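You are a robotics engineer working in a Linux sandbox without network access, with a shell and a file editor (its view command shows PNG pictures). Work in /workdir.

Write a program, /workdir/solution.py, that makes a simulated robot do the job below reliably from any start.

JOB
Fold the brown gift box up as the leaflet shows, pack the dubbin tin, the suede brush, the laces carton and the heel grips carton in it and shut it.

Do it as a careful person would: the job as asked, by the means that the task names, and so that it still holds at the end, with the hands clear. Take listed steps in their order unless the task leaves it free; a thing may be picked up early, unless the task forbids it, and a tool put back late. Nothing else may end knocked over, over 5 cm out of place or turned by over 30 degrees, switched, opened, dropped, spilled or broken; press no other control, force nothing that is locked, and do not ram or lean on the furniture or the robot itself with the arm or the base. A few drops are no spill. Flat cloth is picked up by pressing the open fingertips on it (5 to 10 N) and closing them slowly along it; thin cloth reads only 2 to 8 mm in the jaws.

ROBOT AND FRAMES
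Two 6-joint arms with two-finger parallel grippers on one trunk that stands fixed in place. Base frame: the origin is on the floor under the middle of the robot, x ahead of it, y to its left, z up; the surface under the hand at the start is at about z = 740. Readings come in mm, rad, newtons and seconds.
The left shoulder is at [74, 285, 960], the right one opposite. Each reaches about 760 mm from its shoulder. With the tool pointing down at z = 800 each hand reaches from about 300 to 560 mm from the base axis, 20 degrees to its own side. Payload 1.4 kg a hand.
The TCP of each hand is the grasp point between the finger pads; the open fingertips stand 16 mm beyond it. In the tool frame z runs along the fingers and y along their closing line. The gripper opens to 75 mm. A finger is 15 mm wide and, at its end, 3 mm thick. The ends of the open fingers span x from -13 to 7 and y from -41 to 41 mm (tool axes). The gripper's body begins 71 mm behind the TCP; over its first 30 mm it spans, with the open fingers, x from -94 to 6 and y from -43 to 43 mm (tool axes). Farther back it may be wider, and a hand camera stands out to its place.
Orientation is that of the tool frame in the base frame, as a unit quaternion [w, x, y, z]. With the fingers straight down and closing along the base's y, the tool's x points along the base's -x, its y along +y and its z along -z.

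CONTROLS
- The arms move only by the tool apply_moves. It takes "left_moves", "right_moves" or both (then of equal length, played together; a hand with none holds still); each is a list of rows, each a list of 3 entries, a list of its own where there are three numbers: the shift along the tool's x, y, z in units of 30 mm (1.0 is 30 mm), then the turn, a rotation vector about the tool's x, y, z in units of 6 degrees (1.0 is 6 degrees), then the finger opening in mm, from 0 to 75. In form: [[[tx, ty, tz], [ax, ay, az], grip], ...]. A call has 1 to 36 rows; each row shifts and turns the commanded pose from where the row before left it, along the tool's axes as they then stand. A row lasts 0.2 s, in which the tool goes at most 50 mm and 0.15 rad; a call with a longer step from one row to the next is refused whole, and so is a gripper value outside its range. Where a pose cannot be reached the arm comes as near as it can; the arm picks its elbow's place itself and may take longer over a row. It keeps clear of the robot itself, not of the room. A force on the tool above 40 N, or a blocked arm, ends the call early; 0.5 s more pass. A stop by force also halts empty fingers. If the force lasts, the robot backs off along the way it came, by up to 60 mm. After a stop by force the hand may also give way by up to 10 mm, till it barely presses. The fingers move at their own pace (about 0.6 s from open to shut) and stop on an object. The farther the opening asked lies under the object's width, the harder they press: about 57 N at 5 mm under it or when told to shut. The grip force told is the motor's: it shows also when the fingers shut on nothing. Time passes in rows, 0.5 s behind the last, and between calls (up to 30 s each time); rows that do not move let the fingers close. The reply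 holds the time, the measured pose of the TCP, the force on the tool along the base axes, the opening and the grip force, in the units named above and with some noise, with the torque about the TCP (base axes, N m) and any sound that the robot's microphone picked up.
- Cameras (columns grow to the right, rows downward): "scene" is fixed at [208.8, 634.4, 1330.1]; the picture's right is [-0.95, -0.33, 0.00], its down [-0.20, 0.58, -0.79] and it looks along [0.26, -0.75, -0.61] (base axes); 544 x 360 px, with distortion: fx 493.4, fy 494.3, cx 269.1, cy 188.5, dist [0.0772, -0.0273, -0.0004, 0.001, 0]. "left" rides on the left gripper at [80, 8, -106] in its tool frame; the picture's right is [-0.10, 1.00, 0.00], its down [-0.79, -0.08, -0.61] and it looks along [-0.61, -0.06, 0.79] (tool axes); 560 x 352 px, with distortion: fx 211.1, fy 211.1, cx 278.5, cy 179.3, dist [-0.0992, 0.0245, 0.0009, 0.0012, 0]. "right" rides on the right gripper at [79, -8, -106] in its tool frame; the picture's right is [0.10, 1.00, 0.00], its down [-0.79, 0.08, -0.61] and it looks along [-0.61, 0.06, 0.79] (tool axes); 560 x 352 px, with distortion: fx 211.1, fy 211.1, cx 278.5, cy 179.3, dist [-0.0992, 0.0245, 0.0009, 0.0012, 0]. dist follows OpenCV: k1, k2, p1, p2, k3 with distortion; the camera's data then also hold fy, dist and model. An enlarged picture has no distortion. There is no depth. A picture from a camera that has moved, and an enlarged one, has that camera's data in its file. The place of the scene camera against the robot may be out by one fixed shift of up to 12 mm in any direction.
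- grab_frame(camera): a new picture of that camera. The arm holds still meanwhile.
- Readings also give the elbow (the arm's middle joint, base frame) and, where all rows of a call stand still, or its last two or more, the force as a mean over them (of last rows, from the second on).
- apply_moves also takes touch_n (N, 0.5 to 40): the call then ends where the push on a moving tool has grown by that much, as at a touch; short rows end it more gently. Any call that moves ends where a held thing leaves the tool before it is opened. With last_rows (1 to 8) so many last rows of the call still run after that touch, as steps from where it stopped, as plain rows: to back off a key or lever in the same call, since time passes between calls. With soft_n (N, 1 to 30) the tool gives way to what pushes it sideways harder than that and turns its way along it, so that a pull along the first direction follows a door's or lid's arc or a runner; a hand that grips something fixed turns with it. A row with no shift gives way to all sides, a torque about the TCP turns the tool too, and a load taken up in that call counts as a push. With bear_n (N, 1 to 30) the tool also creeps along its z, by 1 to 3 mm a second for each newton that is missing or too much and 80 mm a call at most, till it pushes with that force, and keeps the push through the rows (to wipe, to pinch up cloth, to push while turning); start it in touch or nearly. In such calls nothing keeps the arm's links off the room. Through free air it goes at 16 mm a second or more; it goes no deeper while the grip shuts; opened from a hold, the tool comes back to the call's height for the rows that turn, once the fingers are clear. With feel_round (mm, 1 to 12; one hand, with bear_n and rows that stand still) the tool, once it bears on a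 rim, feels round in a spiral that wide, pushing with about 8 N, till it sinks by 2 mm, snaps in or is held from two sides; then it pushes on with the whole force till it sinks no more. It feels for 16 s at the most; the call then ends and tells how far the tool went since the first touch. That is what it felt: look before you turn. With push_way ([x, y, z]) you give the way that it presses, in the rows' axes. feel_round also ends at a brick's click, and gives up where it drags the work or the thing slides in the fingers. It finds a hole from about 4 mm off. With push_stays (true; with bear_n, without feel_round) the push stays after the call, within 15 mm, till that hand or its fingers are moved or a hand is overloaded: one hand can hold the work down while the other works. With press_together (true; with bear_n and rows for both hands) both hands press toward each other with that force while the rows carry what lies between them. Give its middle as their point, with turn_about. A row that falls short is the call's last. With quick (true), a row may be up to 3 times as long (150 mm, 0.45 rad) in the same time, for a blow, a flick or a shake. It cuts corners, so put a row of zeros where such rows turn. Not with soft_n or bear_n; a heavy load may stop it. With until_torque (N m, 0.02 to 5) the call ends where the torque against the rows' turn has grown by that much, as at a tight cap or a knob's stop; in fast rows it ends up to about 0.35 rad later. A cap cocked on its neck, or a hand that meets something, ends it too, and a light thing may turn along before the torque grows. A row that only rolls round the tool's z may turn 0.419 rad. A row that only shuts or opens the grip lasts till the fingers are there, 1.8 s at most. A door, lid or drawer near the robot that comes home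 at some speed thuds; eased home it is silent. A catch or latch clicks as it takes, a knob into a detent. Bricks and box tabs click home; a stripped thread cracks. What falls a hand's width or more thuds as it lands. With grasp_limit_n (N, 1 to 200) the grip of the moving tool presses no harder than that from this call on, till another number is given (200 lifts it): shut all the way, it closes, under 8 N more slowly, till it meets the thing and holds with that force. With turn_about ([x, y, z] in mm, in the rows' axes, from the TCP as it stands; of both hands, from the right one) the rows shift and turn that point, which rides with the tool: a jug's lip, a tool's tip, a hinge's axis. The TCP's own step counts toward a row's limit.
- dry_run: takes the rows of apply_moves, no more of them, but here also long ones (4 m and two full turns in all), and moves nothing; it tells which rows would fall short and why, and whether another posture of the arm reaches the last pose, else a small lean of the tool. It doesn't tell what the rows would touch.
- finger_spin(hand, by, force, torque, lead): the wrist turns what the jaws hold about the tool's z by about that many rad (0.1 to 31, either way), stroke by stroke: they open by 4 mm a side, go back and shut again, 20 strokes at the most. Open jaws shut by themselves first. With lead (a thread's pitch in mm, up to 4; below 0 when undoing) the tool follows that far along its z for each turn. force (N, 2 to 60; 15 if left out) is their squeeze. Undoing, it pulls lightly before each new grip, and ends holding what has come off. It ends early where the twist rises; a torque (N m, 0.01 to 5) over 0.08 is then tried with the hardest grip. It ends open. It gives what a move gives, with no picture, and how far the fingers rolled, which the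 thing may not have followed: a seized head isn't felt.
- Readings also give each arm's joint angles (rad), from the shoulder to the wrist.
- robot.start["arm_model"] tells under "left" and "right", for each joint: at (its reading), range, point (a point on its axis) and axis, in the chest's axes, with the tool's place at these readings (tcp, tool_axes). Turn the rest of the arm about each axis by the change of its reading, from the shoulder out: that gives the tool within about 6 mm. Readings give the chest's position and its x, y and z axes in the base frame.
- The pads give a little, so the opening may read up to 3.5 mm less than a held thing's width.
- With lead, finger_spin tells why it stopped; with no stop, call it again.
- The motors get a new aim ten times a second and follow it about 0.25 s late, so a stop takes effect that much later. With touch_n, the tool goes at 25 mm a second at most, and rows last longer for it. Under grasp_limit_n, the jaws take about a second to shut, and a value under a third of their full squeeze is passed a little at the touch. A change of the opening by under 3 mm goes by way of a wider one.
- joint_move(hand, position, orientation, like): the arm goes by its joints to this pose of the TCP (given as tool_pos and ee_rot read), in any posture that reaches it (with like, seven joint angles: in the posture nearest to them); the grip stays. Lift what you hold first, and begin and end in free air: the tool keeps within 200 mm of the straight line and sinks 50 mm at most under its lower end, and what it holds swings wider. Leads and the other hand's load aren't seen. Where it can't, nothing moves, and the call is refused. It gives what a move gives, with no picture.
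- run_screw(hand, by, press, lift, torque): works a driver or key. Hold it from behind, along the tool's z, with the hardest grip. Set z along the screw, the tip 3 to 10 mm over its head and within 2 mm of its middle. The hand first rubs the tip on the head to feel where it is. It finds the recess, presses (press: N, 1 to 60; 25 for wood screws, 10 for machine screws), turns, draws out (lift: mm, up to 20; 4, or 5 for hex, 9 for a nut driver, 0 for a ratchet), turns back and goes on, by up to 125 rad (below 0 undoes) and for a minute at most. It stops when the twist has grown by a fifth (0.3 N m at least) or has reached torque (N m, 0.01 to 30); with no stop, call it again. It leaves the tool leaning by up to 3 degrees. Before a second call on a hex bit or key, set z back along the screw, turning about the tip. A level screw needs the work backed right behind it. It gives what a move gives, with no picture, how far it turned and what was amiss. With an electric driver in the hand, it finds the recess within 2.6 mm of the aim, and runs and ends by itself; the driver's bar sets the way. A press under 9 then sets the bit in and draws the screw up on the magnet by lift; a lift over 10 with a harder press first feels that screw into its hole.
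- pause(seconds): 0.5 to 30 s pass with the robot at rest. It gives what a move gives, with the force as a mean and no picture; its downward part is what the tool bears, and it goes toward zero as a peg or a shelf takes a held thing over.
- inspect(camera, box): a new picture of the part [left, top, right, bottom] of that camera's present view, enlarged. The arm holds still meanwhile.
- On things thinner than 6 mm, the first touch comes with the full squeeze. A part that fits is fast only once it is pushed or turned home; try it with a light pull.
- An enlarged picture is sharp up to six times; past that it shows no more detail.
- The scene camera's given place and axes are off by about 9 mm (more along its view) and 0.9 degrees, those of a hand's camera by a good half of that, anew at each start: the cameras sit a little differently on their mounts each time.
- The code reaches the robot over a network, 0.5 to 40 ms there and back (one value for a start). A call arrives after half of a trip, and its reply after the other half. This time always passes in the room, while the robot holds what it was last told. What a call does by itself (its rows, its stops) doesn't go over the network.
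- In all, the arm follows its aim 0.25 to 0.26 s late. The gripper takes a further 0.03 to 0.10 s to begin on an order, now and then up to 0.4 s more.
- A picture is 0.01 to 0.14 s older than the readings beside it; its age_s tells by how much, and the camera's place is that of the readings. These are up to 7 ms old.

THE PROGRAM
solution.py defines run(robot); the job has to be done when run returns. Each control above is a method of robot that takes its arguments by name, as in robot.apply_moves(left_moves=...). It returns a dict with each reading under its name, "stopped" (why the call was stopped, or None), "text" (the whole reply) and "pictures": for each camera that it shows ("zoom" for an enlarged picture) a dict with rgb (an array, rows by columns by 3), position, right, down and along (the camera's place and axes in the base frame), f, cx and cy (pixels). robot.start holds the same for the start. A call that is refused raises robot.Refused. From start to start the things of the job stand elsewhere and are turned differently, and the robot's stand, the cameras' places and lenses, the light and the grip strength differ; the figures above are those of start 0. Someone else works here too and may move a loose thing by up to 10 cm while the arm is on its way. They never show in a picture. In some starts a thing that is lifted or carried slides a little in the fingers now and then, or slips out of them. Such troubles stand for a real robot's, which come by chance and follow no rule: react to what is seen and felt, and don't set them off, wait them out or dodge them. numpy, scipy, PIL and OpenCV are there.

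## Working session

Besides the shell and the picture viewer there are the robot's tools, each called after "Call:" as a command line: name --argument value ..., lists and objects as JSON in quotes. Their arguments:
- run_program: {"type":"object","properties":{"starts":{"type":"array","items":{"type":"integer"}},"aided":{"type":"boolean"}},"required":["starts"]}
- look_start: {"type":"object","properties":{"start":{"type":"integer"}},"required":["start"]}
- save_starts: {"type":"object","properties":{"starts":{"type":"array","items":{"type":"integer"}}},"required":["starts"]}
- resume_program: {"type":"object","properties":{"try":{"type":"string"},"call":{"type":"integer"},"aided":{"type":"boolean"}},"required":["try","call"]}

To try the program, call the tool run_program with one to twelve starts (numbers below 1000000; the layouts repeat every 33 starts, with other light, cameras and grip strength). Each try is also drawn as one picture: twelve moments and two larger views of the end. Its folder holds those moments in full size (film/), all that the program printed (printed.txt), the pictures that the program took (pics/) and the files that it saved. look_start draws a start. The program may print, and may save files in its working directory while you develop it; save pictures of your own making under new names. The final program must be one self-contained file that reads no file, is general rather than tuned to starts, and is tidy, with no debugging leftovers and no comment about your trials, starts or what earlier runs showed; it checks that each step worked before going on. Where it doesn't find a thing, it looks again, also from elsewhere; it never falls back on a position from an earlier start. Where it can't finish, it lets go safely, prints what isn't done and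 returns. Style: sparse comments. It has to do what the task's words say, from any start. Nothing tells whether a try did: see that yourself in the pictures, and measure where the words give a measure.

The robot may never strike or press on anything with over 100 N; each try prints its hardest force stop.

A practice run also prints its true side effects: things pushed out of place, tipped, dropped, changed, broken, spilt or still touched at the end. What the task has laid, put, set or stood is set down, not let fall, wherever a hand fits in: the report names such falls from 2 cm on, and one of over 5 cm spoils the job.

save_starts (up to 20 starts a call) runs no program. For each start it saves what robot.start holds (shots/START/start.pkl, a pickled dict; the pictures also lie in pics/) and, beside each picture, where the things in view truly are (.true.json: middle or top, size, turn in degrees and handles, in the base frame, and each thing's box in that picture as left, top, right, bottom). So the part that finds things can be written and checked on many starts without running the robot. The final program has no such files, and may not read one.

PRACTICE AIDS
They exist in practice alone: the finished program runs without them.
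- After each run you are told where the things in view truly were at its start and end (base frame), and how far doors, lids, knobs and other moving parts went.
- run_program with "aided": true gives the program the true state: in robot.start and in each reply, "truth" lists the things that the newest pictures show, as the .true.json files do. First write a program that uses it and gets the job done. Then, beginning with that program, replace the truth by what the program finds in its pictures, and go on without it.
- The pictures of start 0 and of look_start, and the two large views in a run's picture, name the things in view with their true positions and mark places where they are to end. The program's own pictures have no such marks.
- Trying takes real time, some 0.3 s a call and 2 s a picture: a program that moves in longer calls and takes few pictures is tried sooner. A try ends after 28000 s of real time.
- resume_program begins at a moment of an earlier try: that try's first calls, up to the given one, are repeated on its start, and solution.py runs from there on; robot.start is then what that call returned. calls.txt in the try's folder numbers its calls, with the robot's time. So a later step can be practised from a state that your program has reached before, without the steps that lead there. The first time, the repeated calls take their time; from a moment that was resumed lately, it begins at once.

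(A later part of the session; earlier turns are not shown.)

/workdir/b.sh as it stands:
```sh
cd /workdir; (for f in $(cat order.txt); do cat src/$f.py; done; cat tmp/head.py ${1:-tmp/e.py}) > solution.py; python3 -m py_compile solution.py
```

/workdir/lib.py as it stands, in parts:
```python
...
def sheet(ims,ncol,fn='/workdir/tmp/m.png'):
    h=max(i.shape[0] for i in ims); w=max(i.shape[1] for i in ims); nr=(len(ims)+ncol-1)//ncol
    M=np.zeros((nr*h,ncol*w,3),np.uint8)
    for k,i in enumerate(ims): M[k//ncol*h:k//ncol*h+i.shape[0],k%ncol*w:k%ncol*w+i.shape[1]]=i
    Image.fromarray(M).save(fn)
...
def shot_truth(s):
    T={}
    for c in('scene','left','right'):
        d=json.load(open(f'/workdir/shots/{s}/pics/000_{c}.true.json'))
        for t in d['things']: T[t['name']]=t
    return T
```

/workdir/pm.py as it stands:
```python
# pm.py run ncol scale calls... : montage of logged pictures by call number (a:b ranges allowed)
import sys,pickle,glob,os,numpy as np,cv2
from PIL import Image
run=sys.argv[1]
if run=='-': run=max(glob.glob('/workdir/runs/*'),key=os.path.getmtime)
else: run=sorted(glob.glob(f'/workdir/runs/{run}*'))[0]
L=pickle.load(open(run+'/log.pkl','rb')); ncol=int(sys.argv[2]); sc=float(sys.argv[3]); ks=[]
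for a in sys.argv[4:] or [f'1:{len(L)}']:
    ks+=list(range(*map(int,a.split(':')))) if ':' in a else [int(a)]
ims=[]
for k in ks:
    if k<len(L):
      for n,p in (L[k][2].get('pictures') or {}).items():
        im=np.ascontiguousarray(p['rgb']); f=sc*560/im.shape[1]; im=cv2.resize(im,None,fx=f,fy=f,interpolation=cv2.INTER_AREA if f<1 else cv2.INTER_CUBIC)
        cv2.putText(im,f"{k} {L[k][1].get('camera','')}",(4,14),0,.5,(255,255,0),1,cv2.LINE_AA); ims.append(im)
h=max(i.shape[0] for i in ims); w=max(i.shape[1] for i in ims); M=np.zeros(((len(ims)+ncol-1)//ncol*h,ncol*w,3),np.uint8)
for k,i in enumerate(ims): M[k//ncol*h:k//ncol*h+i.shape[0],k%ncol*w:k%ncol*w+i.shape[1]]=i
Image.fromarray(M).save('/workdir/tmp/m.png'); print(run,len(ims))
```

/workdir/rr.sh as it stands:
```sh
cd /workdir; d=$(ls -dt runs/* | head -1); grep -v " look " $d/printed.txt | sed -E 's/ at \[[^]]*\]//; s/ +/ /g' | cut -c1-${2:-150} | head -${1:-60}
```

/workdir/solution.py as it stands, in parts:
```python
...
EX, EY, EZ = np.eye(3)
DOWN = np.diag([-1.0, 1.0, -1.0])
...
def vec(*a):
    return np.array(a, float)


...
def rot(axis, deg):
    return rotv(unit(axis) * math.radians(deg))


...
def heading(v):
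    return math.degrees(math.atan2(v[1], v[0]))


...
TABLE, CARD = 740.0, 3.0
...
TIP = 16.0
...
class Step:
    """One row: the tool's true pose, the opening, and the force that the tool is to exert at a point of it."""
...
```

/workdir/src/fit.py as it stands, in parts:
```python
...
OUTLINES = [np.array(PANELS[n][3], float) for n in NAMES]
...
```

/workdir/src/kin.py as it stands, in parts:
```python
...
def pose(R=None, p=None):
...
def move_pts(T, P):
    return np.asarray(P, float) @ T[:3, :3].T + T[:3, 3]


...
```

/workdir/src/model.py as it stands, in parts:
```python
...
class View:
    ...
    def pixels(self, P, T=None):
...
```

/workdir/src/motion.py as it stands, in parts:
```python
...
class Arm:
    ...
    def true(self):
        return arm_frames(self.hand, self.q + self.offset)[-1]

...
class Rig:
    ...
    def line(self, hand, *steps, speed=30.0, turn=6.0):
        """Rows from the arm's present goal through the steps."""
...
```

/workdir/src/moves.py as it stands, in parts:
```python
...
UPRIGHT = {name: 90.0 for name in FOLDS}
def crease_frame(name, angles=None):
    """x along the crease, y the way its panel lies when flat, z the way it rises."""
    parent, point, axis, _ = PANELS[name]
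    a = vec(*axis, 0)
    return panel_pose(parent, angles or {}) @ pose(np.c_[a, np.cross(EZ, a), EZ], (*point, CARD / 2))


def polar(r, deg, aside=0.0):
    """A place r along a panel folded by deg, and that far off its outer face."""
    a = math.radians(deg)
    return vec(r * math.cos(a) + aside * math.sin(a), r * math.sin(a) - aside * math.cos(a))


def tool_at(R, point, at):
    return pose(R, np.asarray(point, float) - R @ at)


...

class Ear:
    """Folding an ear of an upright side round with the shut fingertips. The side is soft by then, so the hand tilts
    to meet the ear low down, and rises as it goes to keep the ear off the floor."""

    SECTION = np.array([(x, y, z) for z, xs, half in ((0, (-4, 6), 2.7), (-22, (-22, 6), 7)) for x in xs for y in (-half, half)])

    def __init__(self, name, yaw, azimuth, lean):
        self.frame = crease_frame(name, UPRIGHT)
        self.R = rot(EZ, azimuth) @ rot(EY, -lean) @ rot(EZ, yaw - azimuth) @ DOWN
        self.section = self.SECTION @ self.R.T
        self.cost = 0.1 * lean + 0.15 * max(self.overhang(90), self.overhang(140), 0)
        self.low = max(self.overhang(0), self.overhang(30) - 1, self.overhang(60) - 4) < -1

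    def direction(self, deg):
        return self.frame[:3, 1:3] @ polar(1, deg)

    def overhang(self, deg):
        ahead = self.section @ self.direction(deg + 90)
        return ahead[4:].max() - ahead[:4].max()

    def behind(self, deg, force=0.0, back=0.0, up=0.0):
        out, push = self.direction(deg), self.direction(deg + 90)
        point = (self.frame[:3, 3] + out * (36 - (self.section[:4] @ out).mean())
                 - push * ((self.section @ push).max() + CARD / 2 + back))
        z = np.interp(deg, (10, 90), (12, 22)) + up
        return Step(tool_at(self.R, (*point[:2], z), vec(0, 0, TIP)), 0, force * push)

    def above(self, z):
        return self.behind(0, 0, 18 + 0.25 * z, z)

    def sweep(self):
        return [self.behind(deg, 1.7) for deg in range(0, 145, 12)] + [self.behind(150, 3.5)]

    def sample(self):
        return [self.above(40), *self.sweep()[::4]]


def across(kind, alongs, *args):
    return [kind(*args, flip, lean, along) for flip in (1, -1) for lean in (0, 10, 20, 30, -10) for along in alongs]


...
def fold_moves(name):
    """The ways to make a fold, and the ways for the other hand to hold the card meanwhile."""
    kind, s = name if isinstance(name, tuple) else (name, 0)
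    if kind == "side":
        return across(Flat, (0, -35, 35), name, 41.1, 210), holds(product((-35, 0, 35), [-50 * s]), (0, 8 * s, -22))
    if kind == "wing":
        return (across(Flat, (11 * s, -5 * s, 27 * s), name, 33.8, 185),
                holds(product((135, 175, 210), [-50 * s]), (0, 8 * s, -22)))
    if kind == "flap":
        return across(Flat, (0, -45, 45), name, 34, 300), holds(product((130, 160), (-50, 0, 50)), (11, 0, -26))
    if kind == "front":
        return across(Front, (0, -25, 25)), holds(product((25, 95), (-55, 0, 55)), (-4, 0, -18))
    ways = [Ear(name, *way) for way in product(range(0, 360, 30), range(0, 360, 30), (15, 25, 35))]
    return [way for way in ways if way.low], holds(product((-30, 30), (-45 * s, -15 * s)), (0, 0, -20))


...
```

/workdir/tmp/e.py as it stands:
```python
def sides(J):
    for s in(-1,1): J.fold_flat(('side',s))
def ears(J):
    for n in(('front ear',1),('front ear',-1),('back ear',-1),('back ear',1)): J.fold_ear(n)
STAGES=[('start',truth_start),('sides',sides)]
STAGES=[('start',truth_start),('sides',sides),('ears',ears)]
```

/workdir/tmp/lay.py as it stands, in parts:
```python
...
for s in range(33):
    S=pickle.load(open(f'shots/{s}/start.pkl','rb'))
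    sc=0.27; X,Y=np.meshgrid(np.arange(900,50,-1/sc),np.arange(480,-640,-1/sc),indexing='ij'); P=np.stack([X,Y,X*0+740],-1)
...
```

Call:
resume_program --try "037_start4" --call 70 --aided true

```text
start 4: the program ran to its end; ended at 280 s after 82 calls; force stops 0; side effects: none; picture: runs/039_start4/film.png
truly, at the start (base frame, mm): brown gift box middle [369.0, -44.0, 741.0], turned -91.0 degrees; dubbin tin middle [432.0, 230.0, 751.0], turned 20.0 degrees; brown gift box inside top [370.0, -44.0, 743.0], turned -91.0 degrees; suede brush middle [327.0, 188.0, 753.0], turned 8.0 degrees; laces carton middle [494.0, -262.0, 749.0], turned 38.0 degrees; heel grips carton middle [277.0, -295.0, 749.0], turned 24.0 degrees; brown gift box right front ear middle [275.0, -165.0, 741.0], turned to -0.0 degrees (shut 90.0, open 0.0); brown gift box right side middle [366.0, -168.0, 741.0], turned to 0.0 degrees (shut 90.0, open 0.0); brown gift box front wall middle [279.0, -43.0, 741.0], turned to -0.0 degrees (shut 90.0, open 0.0); brown gift box wall top middle [255.0, -42.0, 741.0], turned to -0.0 degrees (shut 90.0, open 0.0); brown gift box inner wall middle [230.0, -41.0, 741.0], turned to 0.0 degrees (shut 90.0, open 0.0); brown gift box left front ear middle [280.0, 80.0, 741.0], turned to -0.0 degrees (shut 90.0, open 0.0); brown gift box right back ear middle [455.0, -169.0, 741.0], turned to 0.0 degrees (shut 90.0, open 0.0); brown gift box left side middle [371.0, 79.0, 741.0], turned to 0.0 degrees (shut 90.0, open 0.0); brown gift box back wall middle [458.0, -46.0, 741.0], turned to -0.0 degrees (shut 90.0, open 0.0); brown gift box left back ear middle [460.0, 77.0, 741.0], turned to 0.0 degrees (shut 90.0, open 0.0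)
truly, at the end (base frame, mm): brown gift box middle [374.0, -39.0, 741.0], turned -92.0 degrees; dubbin tin middle [432.0, 230.0, 751.0], turned 20.0 degrees; brown gift box inside top [376.0, -39.0, 743.0], turned -92.0 degrees; suede brush middle [327.0, 188.0, 753.0], turned 8.0 degrees; laces carton middle [494.0, -262.0, 749.0], turned 38.0 degrees; heel grips carton middle [277.0, -295.0, 749.0], turned 24.0 degrees; brown gift box left back ear middle [442.0, 45.0, 770.0], turned to 88.7 degrees (shut 90.0, open 0.0); brown gift box right side middle [370.0, -148.0, 762.0], turned to 69.9 degrees (shut 90.0, open 0.0); brown gift box right front ear middle [284.0, -130.0, 767.0], turned to 33.3 degrees (shut 90.0, open 0.0); brown gift box left side middle [378.0, 70.0, 762.0], turned to 70.3 degrees (shut 90.0, open 0.0); brown gift box front wall middle [285.0, -35.0, 742.0], turned to 0.0 degrees (shut 90.0, open 0.0); brown gift box back wall middle [464.0, -42.0, 742.0], turned to 0.0 degrees (shut 90.0, open 0.0); brown gift box right back ear middle [436.0, -127.0, 770.0], turned to 89.0 degrees (shut 90.0, open 0.0); brown gift box wall top middle [260.0, -35.0, 742.0], turned to -0.0 degrees (shut 90.0, open 0.0); brown gift box left lid wing middle [554.0, 68.0, 742.0], turned to 0.0 degrees (shut 90.0, open 0.0); brown gift box inner wall middle [236.0, -34.0, 742.0], turned to -0.0 degrees (shut 90.0, open 0.0)
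truly, parts that move: brown gift box right front ear turns from 90 (shut) to 0 (open) degrees: -0 at the start, -3 to 60.7 on the way, 33.3 at the end; brown gift box right side turns from 90 (shut) to 0 (open) degrees: 0 at the start, 0 to 92.4 on the way, 69.9 at the end; brown gift box front wall turns from 90 (shut) to 0 (open) degrees: -0 at the start, -0 to 0.1 on the way, 0 at the end; brown gift box wall top turns from 90 (shut) to 0 (open) degrees: -0 at the start, -0 to -0 on the way, -0 at the end; brown gift box inner wall turns from 90 (shut) to 0 (open) degrees: 0 at the start, 0 to 0 on the way, -0 at the end; brown gift box left front ear turns from 90 (shut) to 0 (open) degrees: -0 at the start, -8.3 to 59.8 on the way, 30.1 at the end; brown gift box right back ear turns from 90 (shut) to 0 (open) degrees: 0 at the start, -2.9 to 149.5 on the way, 89 at the end; brown gift box left side turns from 90 (shut) to 0 (open) degrees: 0 at the start, 0 to 92.5 on the way, 70.3 at the end
', -1) right 5.4 {'cost': np.float64(4.553881209679295)} [-0.5  0.9  0.1  0.1  0.2 -1. ] [-30.  45.   3.] [-0.2 -0.2 -1. ]
92 look right True q=0.57 n=209 box[374, -39, 741]y-2t0 Rfe=-3 Lfe=30 Ls=81 Rs=76 Lbe=-8 Rbe=-3
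96 look right True q=0.56 n=184 box[374, -39, 741]y-2t0 Rfe=-3 Ls=81 Lfe=30 Rs=76 Lbe=-8 Rbe=-3
102 48 at [-85.1 -78.9  17.4] err [6.4 0.1 0.6] F [-4.6 -4.2  1. ] w 0.0 0.2 box[374, -39, 741]y-2t0 Rfe=52 Ls=81 Lfe=30 Rs=88 Lbe=-8 Rbe=-3
104 96 at [-80.4 -74.4  16.8] err [-2.2 -9.8 -5.2] F [-4.7 -5.2  2.4] w 0.0 0.1 box[374, -39, 741]y-2t0 Rfe=60 Ls=81 Lfe=30 Rs=90 Lbe=-8 Rbe=-3
106 180 at [-83.3 -78.2  13.4] err [-37.1 -17.4  -8.6] F [-11.6  -2.7   6.2] w 0.0 0.1 box[374, -39, 741]y-2t0 Rfe=61 Ls=81 Lfe=30 Rs=92 Lbe=-8 Rbe=-3
110 look right True q=0.41 n=289 box[374, -39, 741]y-2t0 Rfe=33 Ls=81 Lfe=30 Rs=82 Lbe=-8 Rbe=-3
way ('back ear', -1) right 7.6 {'cost': np.float64(2.4235629471245552)} [-0.9  0.5  0.2 -0.1  0.2 -1. ] [-30.  45.   3.] [-0.4 -0.4 -0.8]
112 look right True q=0.53 n=160 box[374, -39, 741]y-2t0 Rbe=-3 Ls=81 Lfe=30 Rs=82 Lbe=-8
116 look right True q=0.49 n=153 box[374, -39, 741]y-2t0 Rbe=-3 Ls=81 Lfe=30 Rs=82 Lbe=-8
122 48 at [ 90.7 -75.1  13.1] err [-3.5  4.6 -3.6] F [11.6  1.1 -3.7] w 0.0 0.1 box[374, -39, 741]y-2t0 Rbe=57 Ls=81 Lfe=30 Rs=88
124 96 at [ 60.1 -64.6  17.4] err [-8.5  0.8 -4.6] F [ 9.1  2.3 -3.7] w 0.0 0.0 box[374, -39, 741]y-2t0 Rbe=109 Ls=81 Rs=85 Lfe=30 Lbe=-8
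126 180 at [ 32.4 -81.3  17.6] err [-7.2 -7.1 -4.4] F [ 7.   2.8 -1.8] w 0.0 0.0 box[374, -39, 741]y-2t0 Rbe=149 Rs=70 Ls=81 Lfe=30 Rfe=33 Lbe=-8
130 look right True q=0.53 n=146 box[374, -39, 741]y-2t0 Rbe=89 Ls=81 Lfe=30 Rs=70 Lbe=-8
way ('back ear', 1) left 7.6 {'cost': np.float64(2.4235629471245543)} [-0.9 -0.5  0.2 -0.1 -0.2 -1. ] [-30. -45.   3.] [ 0.2  0.2 -1. ]
133 look left True q=0.51 n=161 box[374, -39, 741]y-2t0 Rbe=89 Lbe=-8 Rs=70 Ls=81 Lfe=30
137 look left True q=0.52 n=134 box[374, -39, 741]y-2t0 Lbe=-8 Rs=70 Rbe=89 Ls=81 Lfe=30
143 48 at [92.8 75.9 12.4] err [-1.4 -3.9 -4.3] F [11.7 -1.5 -0.6] w 0.0 9.4 box[374, -39, 741]y-2t0 Lbe=54 Rs=70 Ls=84 Rbe=89 Lfe=30
145 96 at [61.5 67.1 15.1] err [-7.1  1.7 -6.9] F [12.8 -3.8 -1.7] w 0.0 9.7 box[374, -39, 741]y-2t0 Lbe=104 Rs=70 Ls=82 Rbe=89 Lfe=30
147 180 at [29.2 83.9 16.6] err [-10.3   9.8  -5.4] F [11.3 -4.4 -3.1] w 0.0 9.6 box[374, -39, 741]y-2t0 Lbe=148 Ls=68 Rs=70 Rbe=89 Lfe=30
151 look left True q=0.43 n=138 box[374, -39, 741]y-2t0 Lbe=89 Rs=70 Ls=70 Rbe=89 Lfe=30
CKPT ears call 152
```

```bash
cd /workdir && sh rr.sh 12 200; ./py pm.py - 3 1 77 79 81 83 102 104 106 122 124 ; ./py pm.py - 3 0.9 81 83 85 102 104 106 122 124 126
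```

```text
resumed sides 70
way ('front ear', 1) left 5.4 {'cost': np.float64(4.553881209679295)} [-0.5 -0.9 0.1 0.1 -0.2 -1. ] [-30. -45. 3.] [ 0.4 0.4 -0.8]
82 48 err [6.7 1.9 0.6] F [-5. 5.3 2.1] w 0.0 9.4 box[371, -40, 741]y-2t0 Lfe=53 Rs=76 Rfe=-3 Ls=86 Rbe=-3 Lbe=-8
84 96 err [-3.4 11.9 -4.4] F [-7. 6.4 1.6] w 0.0 9.8 box[371, -40, 741]y-2t0 Lfe=60 Rs=76 Rfe=-3 Ls=89 Rbe=-3 Lbe=-8
86 180 err [-35.2 20.2 -8. ] F [-12.8 2.4 5.1] w 0.0 9.9 box[371, -40, 741]y-2t0 Lfe=58 Rs=76 Rfe=-3 Ls=92 Lbe=-8
way ('front ear', -1) right 5.4 {'cost': np.float64(4.553881209679295)} [-0.5 0.9 0.1 0.1 0.2 -1. ] [-30. 45. 3.] [-0.2 -0.2 -1. ]
102 48 err [6.4 0.1 0.6] F [-4.6 -4.2 1. ] w 0.0 0.2 box[374, -39, 741]y-2t0 Rfe=52 Ls=81 Lfe=30 Rs=88 Lbe=-8 Rbe=-3
104 96 err [-2.2 -9.8 -5.2] F [-4.7 -5.2 2.4] w 0.0 0.1 box[374, -39, 741]y-2t0 Rfe=60 Ls=81 Lfe=30 Rs=90 Lbe=-8 Rbe=-3
106 180 err [-37.1 -17.4 -8.6] F [-11.6 -2.7 6.2] w 0.0 0.1 box[374, -39, 741]y-2t0 Rfe=61 Ls=81 Lfe=30 Rs=92 Lbe=-8 Rbe=-3
way ('back ear', -1) right 7.6 {'cost': np.float64(2.4235629471245552)} [-0.9 0.5 0.2 -0.1 0.2 -1. ] [-30. 45. 3.] [-0.4 -0.4 -0.8]
122 48 err [-3.5 4.6 -3.6] F [11.6 1.1 -3.7] w 0.0 0.1 box[374, -39, 741]y-2t0 Rbe=57 Ls=81 Lfe=30 Rs=88
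124 96 err [-8.5 0.8 -4.6] F [ 9.1 2.3 -3.7] w 0.0 0.0 box[374, -39, 741]y-2t0 Rbe=109 Ls=81 Rs=85 Lfe=30 Lbe=-8
/workdir/runs/039_start4 5
/workdir/runs/039_start4 6
```

View /workdir/tmp/m.png

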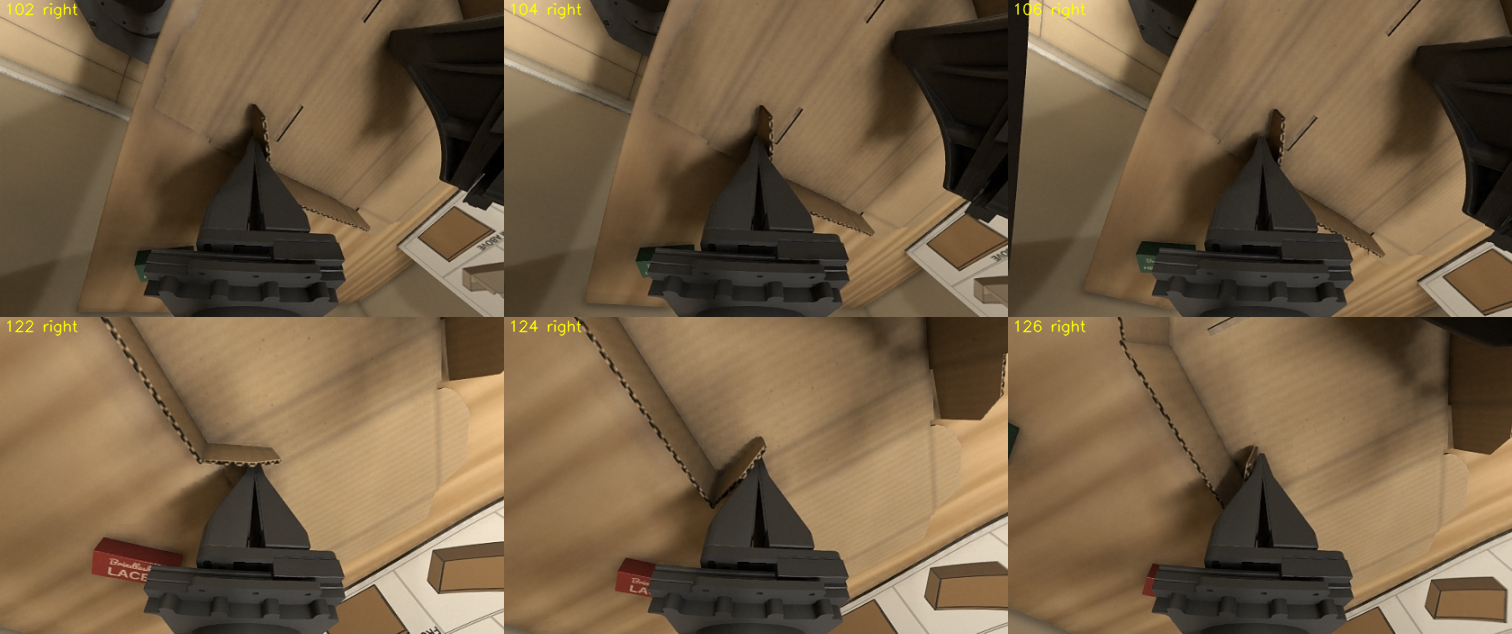

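```bash
cd /workdir && python3 - <<'E'
import re
p='src/moves.py'; s=open(p).read()
a=s.index('class Ear:'); b=s.index('def across(')
s=s[:a]+'''class Ear:
    """Folding an ear of an upright side round with the shut fingertips. The side is soft by then, so the hand tilts
    to meet the ear low down, and rises as it goes to keep the ear off the floor."""

    TIPS = np.array([(x, y, 0) for x in (-4, 6) for y in (-2.7, 2.7)])
    FLANKS = np.array([(x, y, -1) for x in (-0.85, 0) for y in (-0.2, 0.2)])

    def __init__(self, name, yaw, azimuth, lean):
        self.frame, self.length = crease_frame(name, UPRIGHT), 54.5 if name[0] == "front ear" else 49.5
        self.R = rot(EZ, azimuth) @ rot(EY, -lean) @ rot(EZ, yaw - azimuth) @ DOWN
        self.tips, self.flanks = self.TIPS @ self.R.T, self.FLANKS @ self.R.T
        self.cost = 0.1 * lean
        if self.flanks[:, 2].min() < 0.3:
            self.cost = math.inf
        for deg, allowed in ((0, -2), (25, -1), (50, 2), (70, 6), (90, 9), (110, 12), (135, 12)):
            if self.cost < 12:
                place, section = self.place(deg)
                ahead = section @ self.direction(deg + 90)
                overhang = ahead[4:].max() - ahead[:4].max()
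                to_hinge = np.linalg.norm((place + section - self.frame[:3, 3])[:, :2], axis=1).min()
                self.cost += 3 * max(overhang - allowed, 0) + 0.05 * max(overhang, 0) + 0.03 * max(26 - to_hinge, 0) ** 2

    def direction(self, deg):
        return self.frame[:3, 1:3] @ polar(1, deg)

    def place(self, deg):
        """Where the fingertips stand, and the fingers' corners from there, at the tips and level with the ear's top."""
        out, push, z = self.direction(deg), self.direction(deg + 90), np.interp(deg, (5, 70), (13, 24))
        section = np.r_[self.tips, self.tips + self.flanks * ((41 - z - self.tips[:, 2:]) / self.flanks[:, 2:])]
        point = self.frame[:3, 3] + out * (self.length - 9 - (self.tips @ out).max()) - push * ((section @ push).max() + CARD / 2)
        return vec(*point[:2], z), section

    def behind(self, deg, force=0.0, back=0.0, up=0.0):
        push = self.direction(deg + 90)
        return Step(tool_at(self.R, self.place(deg)[0] - back * push + up * EZ, vec(0, 0, TIP)), 0, force * push)

    def above(self, z):
        return self.behind(0, 0, 18 + 0.25 * z, z)

    def sweep(self):
        return [self.behind(deg, 1.4) for deg in range(0, 139, 11)] + [self.behind(138, 1.7)]

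    def sample(self):
        return [self.above(40), *self.sweep()[::4]]


'''+s[b:]
s=s.replace('''    ways = [Ear(name, *way) for way in product(range(0, 360, 30), range(0, 360, 30), (15, 25, 35))]
    return [way for way in ways if way.low], holds''','''    ways = [Ear(name, *way) for way in product(range(0, 360, 20), range(0, 360, 30), (15, 25, 35))]
    return [way for way in ways if way.cost < 12], holds''')
open(p,'w').write(s)
E
sh b.sh; cat lib.py | head -30; cat > tmp/t.py <<'E'
import sys,time; sys.path.insert(0,'/workdir')
from solution import *
for n in (('front ear',1),('back ear',1)):
    t=time.time(); W,_=fold_moves(n); print(n,len(W),time.time()-t)
    best={}
    for w in W:
        h=round(heading(w.R[:,0])/20)*20
        if h not in best or w.cost<best[h].cost: best[h]=w
    for h in sorted(best): print(h,round(best[h].cost,1),best[h].R[:,2].round(2))
E
./py tmp/t.py
```

```text
import sys,pickle,time,glob,os,json; sys.path.insert(0,'/workdir')
for _f in open('/workdir/order.txt').read().split(): exec(compile(open(f'/workdir/src/{_f}.py').read(),_f,'exec'))
from dev import *
from PIL import Image
def rdpose(r,h):
    w,x,y,z=r[h+'_ee_rot']; return pose(Rotation.from_quat([x,y,z,w]).as_matrix(),r[h+'_tool_pos'])
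def draw(v,cam,angles,im=None,col=(0,255,255),sc=1):
    im=cv2.resize(v.rgb,None,fx=sc,fy=sc,interpolation=cv2.INTER_CUBIC) if im is None else im
    s=Sight(v,cam,angles,1)
    for p,f,c in zip(s.px,s.face,s.crease):
        cv2.circle(im,tuple((((p+.5)*sc-.5)*16).astype(int).tolist()),int(16*1.0),(255,0,0) if f else (0,0,255) if c else col,-1,cv2.LINE_AA,4)
    return im
def sheet(ims,ncol,fn='/workdir/tmp/m.png'):
    h=max(i.shape[0] for i in ims); w=max(i.shape[1] for i in ims); nr=(len(ims)+ncol-1)//ncol
    M=np.zeros((nr*h,ncol*w,3),np.uint8)
    for k,i in enumerate(ims): M[k//ncol*h:k//ncol*h+i.shape[0],k%ncol*w:k%ncol*w+i.shape[1]]=i
    Image.fromarray(M).save(fn)
def hand_views(L):
    last=None
    for i,(n,kw,r,C) in enumerate(L):
        if 'left_tool_pos' in r: last=r
        if n in('grab_frame','inspect') and kw['camera']!='scene':
            h=kw['camera']; v=View(list(r['pictures'].values())[0]); T=rdpose(last,h)
            v.mask=finger_mask(v,T,last[h+'_gripper_width'])
            yield i,h,v,T,last,r,C
def shot_truth(s):
    T={}
    for c in('scene','left','right'):
        d=json.load(open(f'/workdir/shots/{s}/pics/000_{c}.true.json'))
        for t in d['things']: T[t['name']]=t
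('front ear', 1) 30 0.10333991050720215
-180 4.9 [ 0.5 -0.3 -0.8]
-160 5.1 [ 0.5 -0.3 -0.8]
-80 11.5 [ 0.2 -0.1 -1. ]
-40 3.5 [ 0.5 -0.3 -0.8]
-20 3.5 [ 0.5 -0.3 -0.8]
0 2.7 [-0.  -0.3 -1. ]
20 8.0 [ 0.3 -0.5 -0.8]
('back ear', 1) 26 0.10089993476867676
-180 7.7 [ 0.2 -0.4 -0.9]
-160 3.5 [-0.5 -0.3 -0.8]
-140 3.5 [-0.5 -0.3 -0.8]
-120 7.4 [-0.5 -0.3 -0.8]
-20 9.1 [-0.5 -0.3 -0.8]
0 6.3 [-0.5 -0.3 -0.8]
180 3.0 [-0.  -0.3 -1. ]
```

Call:
resume_program --try "037_start4" --call 70 --aided true

```text
start 4: the program ran to its end; ended at 126 s after 3 calls; force stops 0; side effects: none; picture: runs/040_start4/film.png
truly, at the start (base frame, mm): brown gift box middle [369.0, -44.0, 741.0], turned -91.0 degrees; dubbin tin middle [432.0, 230.0, 751.0], turned 20.0 degrees; brown gift box inside top [370.0, -44.0, 743.0], turned -91.0 degrees; suede brush middle [327.0, 188.0, 753.0], turned 8.0 degrees; laces carton middle [494.0, -262.0, 749.0], turned 38.0 degrees; heel grips carton middle [277.0, -295.0, 749.0], turned 24.0 degrees; brown gift box right front ear middle [275.0, -165.0, 741.0], turned to -0.0 degrees (shut 90.0, open 0.0); brown gift box right side middle [366.0, -168.0, 741.0], turned to 0.0 degrees (shut 90.0, open 0.0); brown gift box front wall middle [279.0, -43.0, 741.0], turned to -0.0 degrees (shut 90.0, open 0.0); brown gift box wall top middle [255.0, -42.0, 741.0], turned to -0.0 degrees (shut 90.0, open 0.0); brown gift box inner wall middle [230.0, -41.0, 741.0], turned to 0.0 degrees (shut 90.0, open 0.0); brown gift box left front ear middle [280.0, 80.0, 741.0], turned to -0.0 degrees (shut 90.0, open 0.0); brown gift box right back ear middle [455.0, -169.0, 741.0], turned to 0.0 degrees (shut 90.0, open 0.0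); brown gift box left side middle [371.0, 79.0, 741.0], turned to 0.0 degrees (shut 90.0, open 0.0); brown gift box back wall middle [458.0, -46.0, 741.0], turned to -0.0 degrees (shut 90.0, open 0.0); brown gift box left back ear middle [460.0, 77.0, 741.0], turned to 0.0 degrees (shut 90.0, open 0.0)
truly, at the end (base frame, mm): brown gift box middle [370.0, -40.0, 741.0], turned -92.0 degrees; dubbin tin middle [432.0, 230.0, 751.0], turned 20.0 degrees; brown gift box inside top [372.0, -40.0, 743.0], turned -92.0 degrees; suede brush middle [327.0, 188.0, 753.0], turned 8.0 degrees; laces carton middle [494.0, -262.0, 749.0], turned 38.0 degrees; heel grips carton middle [277.0, -295.0, 749.0], turned 24.0 degrees; brown gift box left side middle [373.0, 64.0, 763.0], turned to 85.4 degrees (shut 90.0, open 0.0); brown gift box right side middle [367.0, -146.0, 763.0], turned to 76.1 degrees (shut 90.0, open 0.0); brown gift box right front ear middle [276.0, -145.0, 762.0], turned to -3.0 degrees (shut 90.0, open 0.0); brown gift box left front ear middle [282.0, 70.0, 763.0], turned to -8.3 degrees (shut 90.0, open 0.0); brown gift box front wall middle [281.0, -37.0, 742.0], turned to 0.1 degrees (shut 90.0, open 0.0); brown gift box left back ear middle [462.0, 65.0, 763.0], turned to -8.2 degrees (shut 90.0, open 0.0); brown gift box wall top middle [256.0, -36.0, 742.0], turned to -0.0 degrees (shut 90.0, open 0.0); brown gift box inner wall middle [232.0, -36.0, 742.0], turned to -0.0 degrees (shut 90.0, open 0.0); brown gift box right back ear middle [456.0, -150.0, 762.0], turned to -2.9 degrees (shut 90.0, open 0.0); brown gift box back wall middle [460.0, -42.0, 742.0], turned to 0.0 degrees (shut 90.0, open 0.0)
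truly, parts that move: brown gift box right front ear turns from 90 (shut) to 0 (open) degrees: -0 at the start, -3 to -0 on the way, -3 at the end; brown gift box right side turns from 90 (shut) to 0 (open) degrees: 0 at the start, 0 to 76.1 on the way, 76.1 at the end; brown gift box front wall turns from 90 (shut) to 0 (open) degrees: -0 at the start, -0 to 0.1 on the way, 0.1 at the end; brown gift box wall top turns from 90 (shut) to 0 (open) degrees: -0 at the start, -0 to -0 on the way, -0 at the end; brown gift box inner wall turns from 90 (shut) to 0 (open) degrees: 0 at the start, 0 to 0 on the way, -0 at the end; brown gift box left front ear turns from 90 (shut) to 0 (open) degrees: -0 at the start, -8.3 to -0 on the way, -8.3 at the end; brown gift box right back ear turns from 90 (shut) to 0 (open) degrees: 0 at the start, -2.9 to 0 on the way, -2.9 at the end; brown gift box left side turns from 90 (shut) to 0 (open) degrees: 0 at the start, 0 to 85.4 on the way, 85.4 at the end
resumed sides 70
TROUBLE no way to reach the ('front ear', 1) ["    for n in(('front ear',1),('front ear',-1),('back ear',-1),('back ear',1)): J.fold_ear(n)", '  File "solution.py", line 1222, in fold_ear', '                      ~~~~~~~~~~~~~~~~^^^^^^', '    raise Trouble(f"no way to reach the {name}")']
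box[370, -40, 741]y-2t0 Ls=85 Rs=76 Rfe=-3 Lfe=-8 Lbe=-8 Rbe=-3
box[370, -40, 741]y-2t0 Ls=85 Rs=76 Rfe=-3 Lfe=-8 Lbe=-8 Rbe=-3
box[370, -40, 741]y-2t0 Ls=85 Rs=76 Rfe=-3 Lfe=-8 Lbe=-8 Rbe=-3
```

```bash
cd /workdir && sh rr.sh 30 170
```

```text
resumed sides 70
TROUBLE no way to reach the ('front ear', 1) [" for n in(('front ear',1),('front ear',-1),('back ear',-1),('back ear',1)): J.fold_ear(n)", ' File "solution.py", line 1222
box[370, -40, 741]y-2t0 Ls=85 Rs=76 Rfe=-3 Lfe=-8 Lbe=-8 Rbe=-3
box[370, -40, 741]y-2t0 Ls=85 Rs=76 Rfe=-3 Lfe=-8 Lbe=-8 Rbe=-3
box[370, -40, 741]y-2t0 Ls=85 Rs=76 Rfe=-3 Lfe=-8 Lbe=-8 Rbe=-3
```

```bash
cd /workdir && cat tmp/lay2.py; sed -n 30,60p lib.py; ./py tmp/lay2.py | cut -c1-200; cat tmp/map.py; ./py - <<'E'
import json
d=json.load(open('/workdir/shots/4/pics/000_scene.true.json'))
print(d.keys()); print([t['name'] for t in d['things']])
E
```

```text
from lib import *
for s in range(33):
    T=shot_truth(s)
    b=T['brown gift box']
    B=pose(rot(EZ,b['yaw']+90),(b['centre'][0],b['centre'][1],740))
    o=f"{s:2d} box {b['centre'][0]:.0f},{b['centre'][1]:.0f} h{wrap(b['yaw']+90):.0f} |"
    for n in ('dubbin tin','suede brush','laces carton','heel grips carton'):
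        if n in T:
            c=T[n]['centre']; o+=f" {n[:5]} {c[0]:.0f},{c[1]:.0f} y{T[n].get('yaw',0):.0f}"
        else: o+=f" {n[:5]} ??"
    print(o)
print(json.dumps(shot_truth(0),indent=0)[:200])
for k,v in shot_truth(0).items(): print(k,v)
        for t in d['things']: T[t['name']]=t
    return T
 0 box 367,-118 h22 | dubbi 206,142 y-173 suede 353,160 y-151 laces 397,-375 y-166 heel  220,-340 y-87
 1 box 412,-178 h-8 | dubbi 428,94 y-77 suede 614,142 y-20 laces 355,-383 y-26 heel  452,-408 y116
 2 box 529,11 h-170 | dubbi 568,205 y102 suede 381,218 y-1 laces 486,-385 y43 heel  382,-383 y-152
 3 box 437,-162 h22 | dubbi 456,93 y79 suede 573,135 y148 laces 389,-449 y77 heel  566,-340 y-28
 4 box 369,-44 h-1 | dubbi 432,230 y20 suede 327,188 y8 laces 494,-262 y38 heel  277,-295 y24
 5 box 339,-106 h-6 | dubbi 208,100 y80 suede 339,124 y-13 laces 310,-318 y-164 heel  412,-336 y19
 6 box 420,-76 h21 | dubbi 352,140 y-108 suede 625,228 y65 laces 377,-354 y65 heel  508,-269 y80
 7 box 362,-134 h12 | dubbi 409,100 y60 suede 515,109 y62 laces 606,-323 y5 heel  359,-376 y-166
 8 box 491,-52 h-24 | dubbi 548,264 y-113 suede 343,126 y-96 laces 432,-267 y-87 heel  474,-380 y-24
 9 box 425,-47 h-10 | dubbi 694,100 y32 suede 387,214 y-109 laces 394,-270 y88 heel  484,-351 y-156
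10 box 451,-93 h-17 | dubbi 588,233 y-174 suede 501,173 y59 laces 547,-423 y158 heel  504,-334 y-52
11 box 400,-72 h17 | dubbi 493,233 y-117 suede 508,144 y1 laces 632,-300 y87 heel  442,-303 y159
12 box 410,-38 h31 | dubbi 385,172 y171 suede 467,266 y-148 laces 476,-274 y-39 heel  566,-200 y104
13 box 352,-33 h-7 | dubbi 263,154 y-15 suede 250,269 y5 laces 269,-244 y-139 heel  205,-330 y94
14 box 464,-114 h162 | dubbi 354,204 y62 suede 554,106 y33 laces 398,-344 y-140 heel  279,-286 y-49
15 box 417,-44 h-30 | dubbi 388,156 y110 suede 322,272 y172 laces 299,-256 y114 heel  465,-339 y-133
16 box 356,-104 h-1 | dubbi 329,202 y-132 suede 516,87 y54 laces 403,-363 y-78 heel  571,-320 y142
17 box 391,-85 h14 | dubbi 293,154 y-166 suede 549,218 y53 laces 556,-293 y-59 heel  420,-397 y37
18 box 399,-87 h-11 | dubbi 331,136 y4 suede 526,160 y133 laces 379,-298 y-121 heel  569,-362 y-29
19 box 490,-194 h85 | dubbi 630,124 y20 suede 402,135 y39 laces 365,-421 y116 heel  582,-402 y9
20 box 404,-113 h-32 | dubbi 344,178 y107 suede 541,108 y-56 laces 322,-391 y35 heel  430,-379 y-14
21 box 448,-123 h-7 | dubbi 490,139 y66 suede 633,100 y-175 laces 329,-390 y1 heel  416,-319 y92
22 box 427,-91 h-33 | dubbi 361,254 y-61 suede 498,216 y-41 laces 312,-352 y9 heel  508,-371 y-116
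23 box 414,-37 h-1 | dubbi 404,183 y107 suede 505,241 y24 laces 370,-364 y-131 heel  551,-352 y39
24 box 438,-124 h3 | dubbi 520,150 y-102 suede 386,117 y-44 laces 367,-418 y51 heel  578,-310 y177
25 box 505,16 h177 | dubbi 329,230 y-77 suede 440,247 y95 laces 364,-201 y-66 heel  446,-261 y160
26 box 333,-115 h-139 | dubbi 196,86 y-36 suede 342,179 y11 laces 412,-417 y113 heel  548,-384 y53
27 box 445,-53 h21 | dubbi 315,156 y-27 suede 438,175 y70 laces 477,-244 y179 heel  516,-341 y-83
28 box 334,-35 h-4 | dubbi 380,232 y-138 suede 488,201 y70 laces 273,-274 y149 heel  516,-326 y12
29 box 465,-61 h40 | dubbi 602,204 y146 suede 406,162 y13 laces 696,-178 y58 heel  506,-279 y-134
30 box 374,-16 h-11 | dubbi 414,164 y20 suede 327,238 y-69 laces 480,-366 y-13 heel  410,-285 y-114
31 box 424,-169 h-31 | dubbi 429,171 y-45 suede 436,85 y176 laces 327,-486 y-23 heel  435,-456 y135
32 box 447,-130 h13 | dubbi 362,111 y128 suede 521,172 y3 laces 552,-444 y-10 heel  334,-438 y42
{
"brown gift box": {
"name": "brown gift box",
"centre": [
367.0,
-118.0,
741.0
],
"size": [
203.0,
135.0,
3.0
],
"yaw": -68.0,
"tilt": 0,
"foot_top_z": [
740.0,
743.0
],
"box": [
302,
29,
441,
148
]
brown gift box {'name': 'brown gift box', 'centre': [367.0, -118.0, 741.0], 'size': [203.0, 135.0, 3.0], 'yaw': -68.0, 'tilt': 0, 'foot_top_z': [740.0, 743.0], 'box': [302, 29, 441, 148]}
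dubbin tin {'name': 'dubbin tin', 'centre': [206.0, 142.0, 751.0], 'size': [54.0, 54.0, 22.0], 'yaw': -173.0, 'tilt': 0, 'foot_top_z': [740.0, 762.0], 'box': [572, -9, 582, 12]}
brown gift box inside {'name': 'brown gift box inside', 'top': [369.0, -118.0, 743.0], 'size': [176.0, 98.0], 'yaw': -68.0}
suede brush {'name': 'suede brush', 'centre': [353.0, 160.0, 753.0], 'size': [90.0, 28.0, 26.0], 'yaw': -151.0, 'tilt': 0, 'foot_top_z': [740.0, 766.0], 'box': [502, 78, 543, 130]}
laces carton {'name': 'laces carton', 'centre': [397.0, -375.0, 749.0], 'size': [75.0, 30.0, 18.0], 'yaw': -166.0, 'tilt': 0, 'foot_top_z': [740.0, 758.0], 'box': [199, 82, 235, 132]}
heel grips carton {'name': 'heel grips carton', 'centre': [220.0, -340.0, 749.0], 'size': [62.0, 36.0, 18.0], 'yaw': -87.0, 'tilt': 0, 'foot_top_z': [740.0, 758.0]}
brown gift box left side {'name': 'brown gift box left side', 'centre': [321.0, -4.0, 741.0], 'moves': 'turns', 'axis': [0.93, 0.37, 0.0], 'pivot': [329.0, -24.0, 741.0], 'now': 0.0, 'shut_open': [90.
brown gift box left front ear {'name': 'brown gift box left front ear', 'centre': [237.0, -39.0, 741.0], 'handles': [[221.0, -55.0, 741.0]], 'moves': 'turns', 'axis': [-0.37, 0.93, 0.0], 'pivot': [262
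brown gift box left back ear {'name': 'brown gift box left back ear', 'centre': [404.0, 29.0, 741.0], 'handles': [[424.0, 27.0, 741.0]], 'moves': 'turns', 'axis': [0.37, -0.93, 0.0], 'pivot': [381.0, 
brown gift box right front ear {'name': 'brown gift box right front ear', 'centre': [329.0, -267.0, 741.0], 'handles': [[308.0, -270.0, 741.0]], 'moves': 'turns', 'axis': [-0.37, 0.93, 0.0], 'pivot': 
brown gift box right side {'name': 'brown gift box right side', 'centre': [414.0, -233.0, 741.0], 'moves': 'turns', 'axis': [-0.93, -0.37, 0.0], 'pivot': [405.0, -212.0, 741.0], 'now': 0.0, 'shut_open
brown gift box front wall {'name': 'brown gift box front wall', 'centre': [285.0, -152.0, 741.0], 'moves': 'turns', 'axis': [-0.37, 0.93, 0.0], 'pivot': [305.0, -144.0, 741.0], 'now': -0.0, 'shut_open
brown gift box wall top {'name': 'brown gift box wall top', 'centre': [262.0, -161.0, 741.0], 'moves': 'turns', 'axis': [-0.37, 0.93, 0.0], 'pivot': [265.0, -160.0, 741.0], 'now': -0.0, 'shut_open': [
brown gift box inner wall {'name': 'brown gift box inner wall', 'centre': [239.0, -170.0, 741.0], 'handles': [[227.0, -175.0, 741.0]], 'moves': 'turns', 'axis': [-0.37, 0.93, 0.0], 'pivot': [259.0, -1
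brown gift box left lid wing {'name': 'brown gift box left lid wing', 'centre': [488.0, 52.0, 741.0], 'handles': [[493.0, 66.0, 741.0]], 'moves': 'turns', 'axis': [0.93, 0.37, 0.0], 'pivot': [492.0, 3
brown gift box back wall {'name': 'brown gift box back wall', 'centre': [450.0, -85.0, 741.0], 'moves': 'turns', 'axis': [0.37, -0.93, 0.0], 'pivot': [430.0, -93.0, 741.0], 'now': -0.0, 'shut_open': [
from lib import *
from multiprocessing import Pool
class A(Arm):
    def __init__(s,h): s.hand=h; s.offset=np.zeros(6)
arms={h:A(h) for h in HANDS}
OPS=[('side',-1),('side',1),('front ear',-1),('front ear',1),('back ear',-1),('back ear',1),'front',('wing',-1),('wing',1),'flap']
MV={}
for i,n in enumerate(OPS):
    ways,held=fold_moves(n)
    for w in ways: w.keys=w.sample()
    ang={m:90. for m in OPS[:i]}
    if i>6: ang.update(rim=90,inner=90)
    MV[n]=ways,held,ang
def ev(p):
    B=World.box_at(p); out=[]
    for n in OPS:
        ways,held,ang=MV[n]
        b=choose(arms,B,ways,held,Room(B,ang,[]))
        out.append((b[0],b[1][0],getattr(b[2],'lean',0)) if b else None)
    return out
if __name__=='__main__':
    t=time.time(); print(ev((369,-44,0)),time.time()-t)
    TH=(-90,-60,-30,0,30,60,90); XS=(340,380,420,460); YS=(50,0,-50,-100,-150)
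    P=[(x,y,t) for t in TH for x in XS for y in YS]
    with Pool(2) as pool: R=dict(zip(P,pool.map(ev,P,4)))
    print('ops: Rs Ls | Rfe Lfe Rbe Lbe | front | Rw Lw flap ; columns y=',YS)
    for t in TH:
        for x in XS:
            print(f'{t:4d} {x}','   '.join(''.join(('.' if r is None else r[1].upper() if r[0]>4 else r[1])+(' ' if i in(1,5,6) else '') for i,r in enumerate(R[x,y,t])) for y in YS))
dict_keys(['time_s', 'things'])
['brown gift box', 'dubbin tin', 'brown gift box inside', 'suede brush', 'laces carton', 'heel grips carton', 'brown gift box right front ear', 'brown gift box right side', 'brown gift box front wall', 'brown gift box wall top', 'brown gift box inner wall', 'brown gift box left front ear', 'brown gift box right back ear', 'brown gift box left side', 'brown gift box back wall', 'brown gift box left back ear']
```

```bash
cd /workdir && cat > tmp/top.py <<'E'
from lib import *
ims=[]
sc=4.0
for s in range(33):
    st=pickle.load(open(f'shots/{s}/start.pkl','rb'))
    v=View(st['pictures']['scene'])
    ys,xs=np.meshgrid(np.arange(450,-620,-sc),np.arange(900,100,-sc))
    P=np.stack([xs,ys,np.full_like(xs,740)],-1)
    px=v.pixels(P).astype(np.float32)
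    im=cv2.remap(v.rgb,px,None,cv2.INTER_LINEAR)
    im=(255*(im/np.percentile(im,99)).clip(0,1)**.8).astype(np.uint8)
    T=shot_truth(s); b=T['brown gift box']; B=pose(rot(EZ,b['yaw']+90),(*b['centre'][:2],740))
    f=lambda p:np.c_[(450-p[:,1])/sc,(900-p[:,0])/sc].round().astype(np.int32)
    for o in OUTLINES: cv2.polylines(im,[f(move_pts(B,np.c_[o,0*o[:,0]]))],True,(0,255,255),1)
    for n,c in (('dubbin tin',(255,0,255)),('suede brush',(255,255,0)),('laces carton',(255,0,0)),('heel grips carton',(0,255,0))):
        if n in T:
            t=T[n]; M=pose(rot(EZ,t['yaw']),t['centre']); cv2.polylines(im,[f(move_pts(M,np.array([(1,1,0),(1,-1,0),(-1,-1,0),(-1,1,0)])*t['size']/2))],True,c,1)
    for x in (300,500,700): cv2.line(im,(0,int((900-x)/sc)),(8,int((900-x)/sc)),(255,255,255))
    cv2.line(im,(int(450/sc),190),(int(450/sc),200),(255,255,255))
    cv2.putText(im,str(s),(3,14),0,.5,(255,255,255),1); ims.append(im)
sheet(ims,6)
E
./py tmp/top.py
```

```text
(no output)
```

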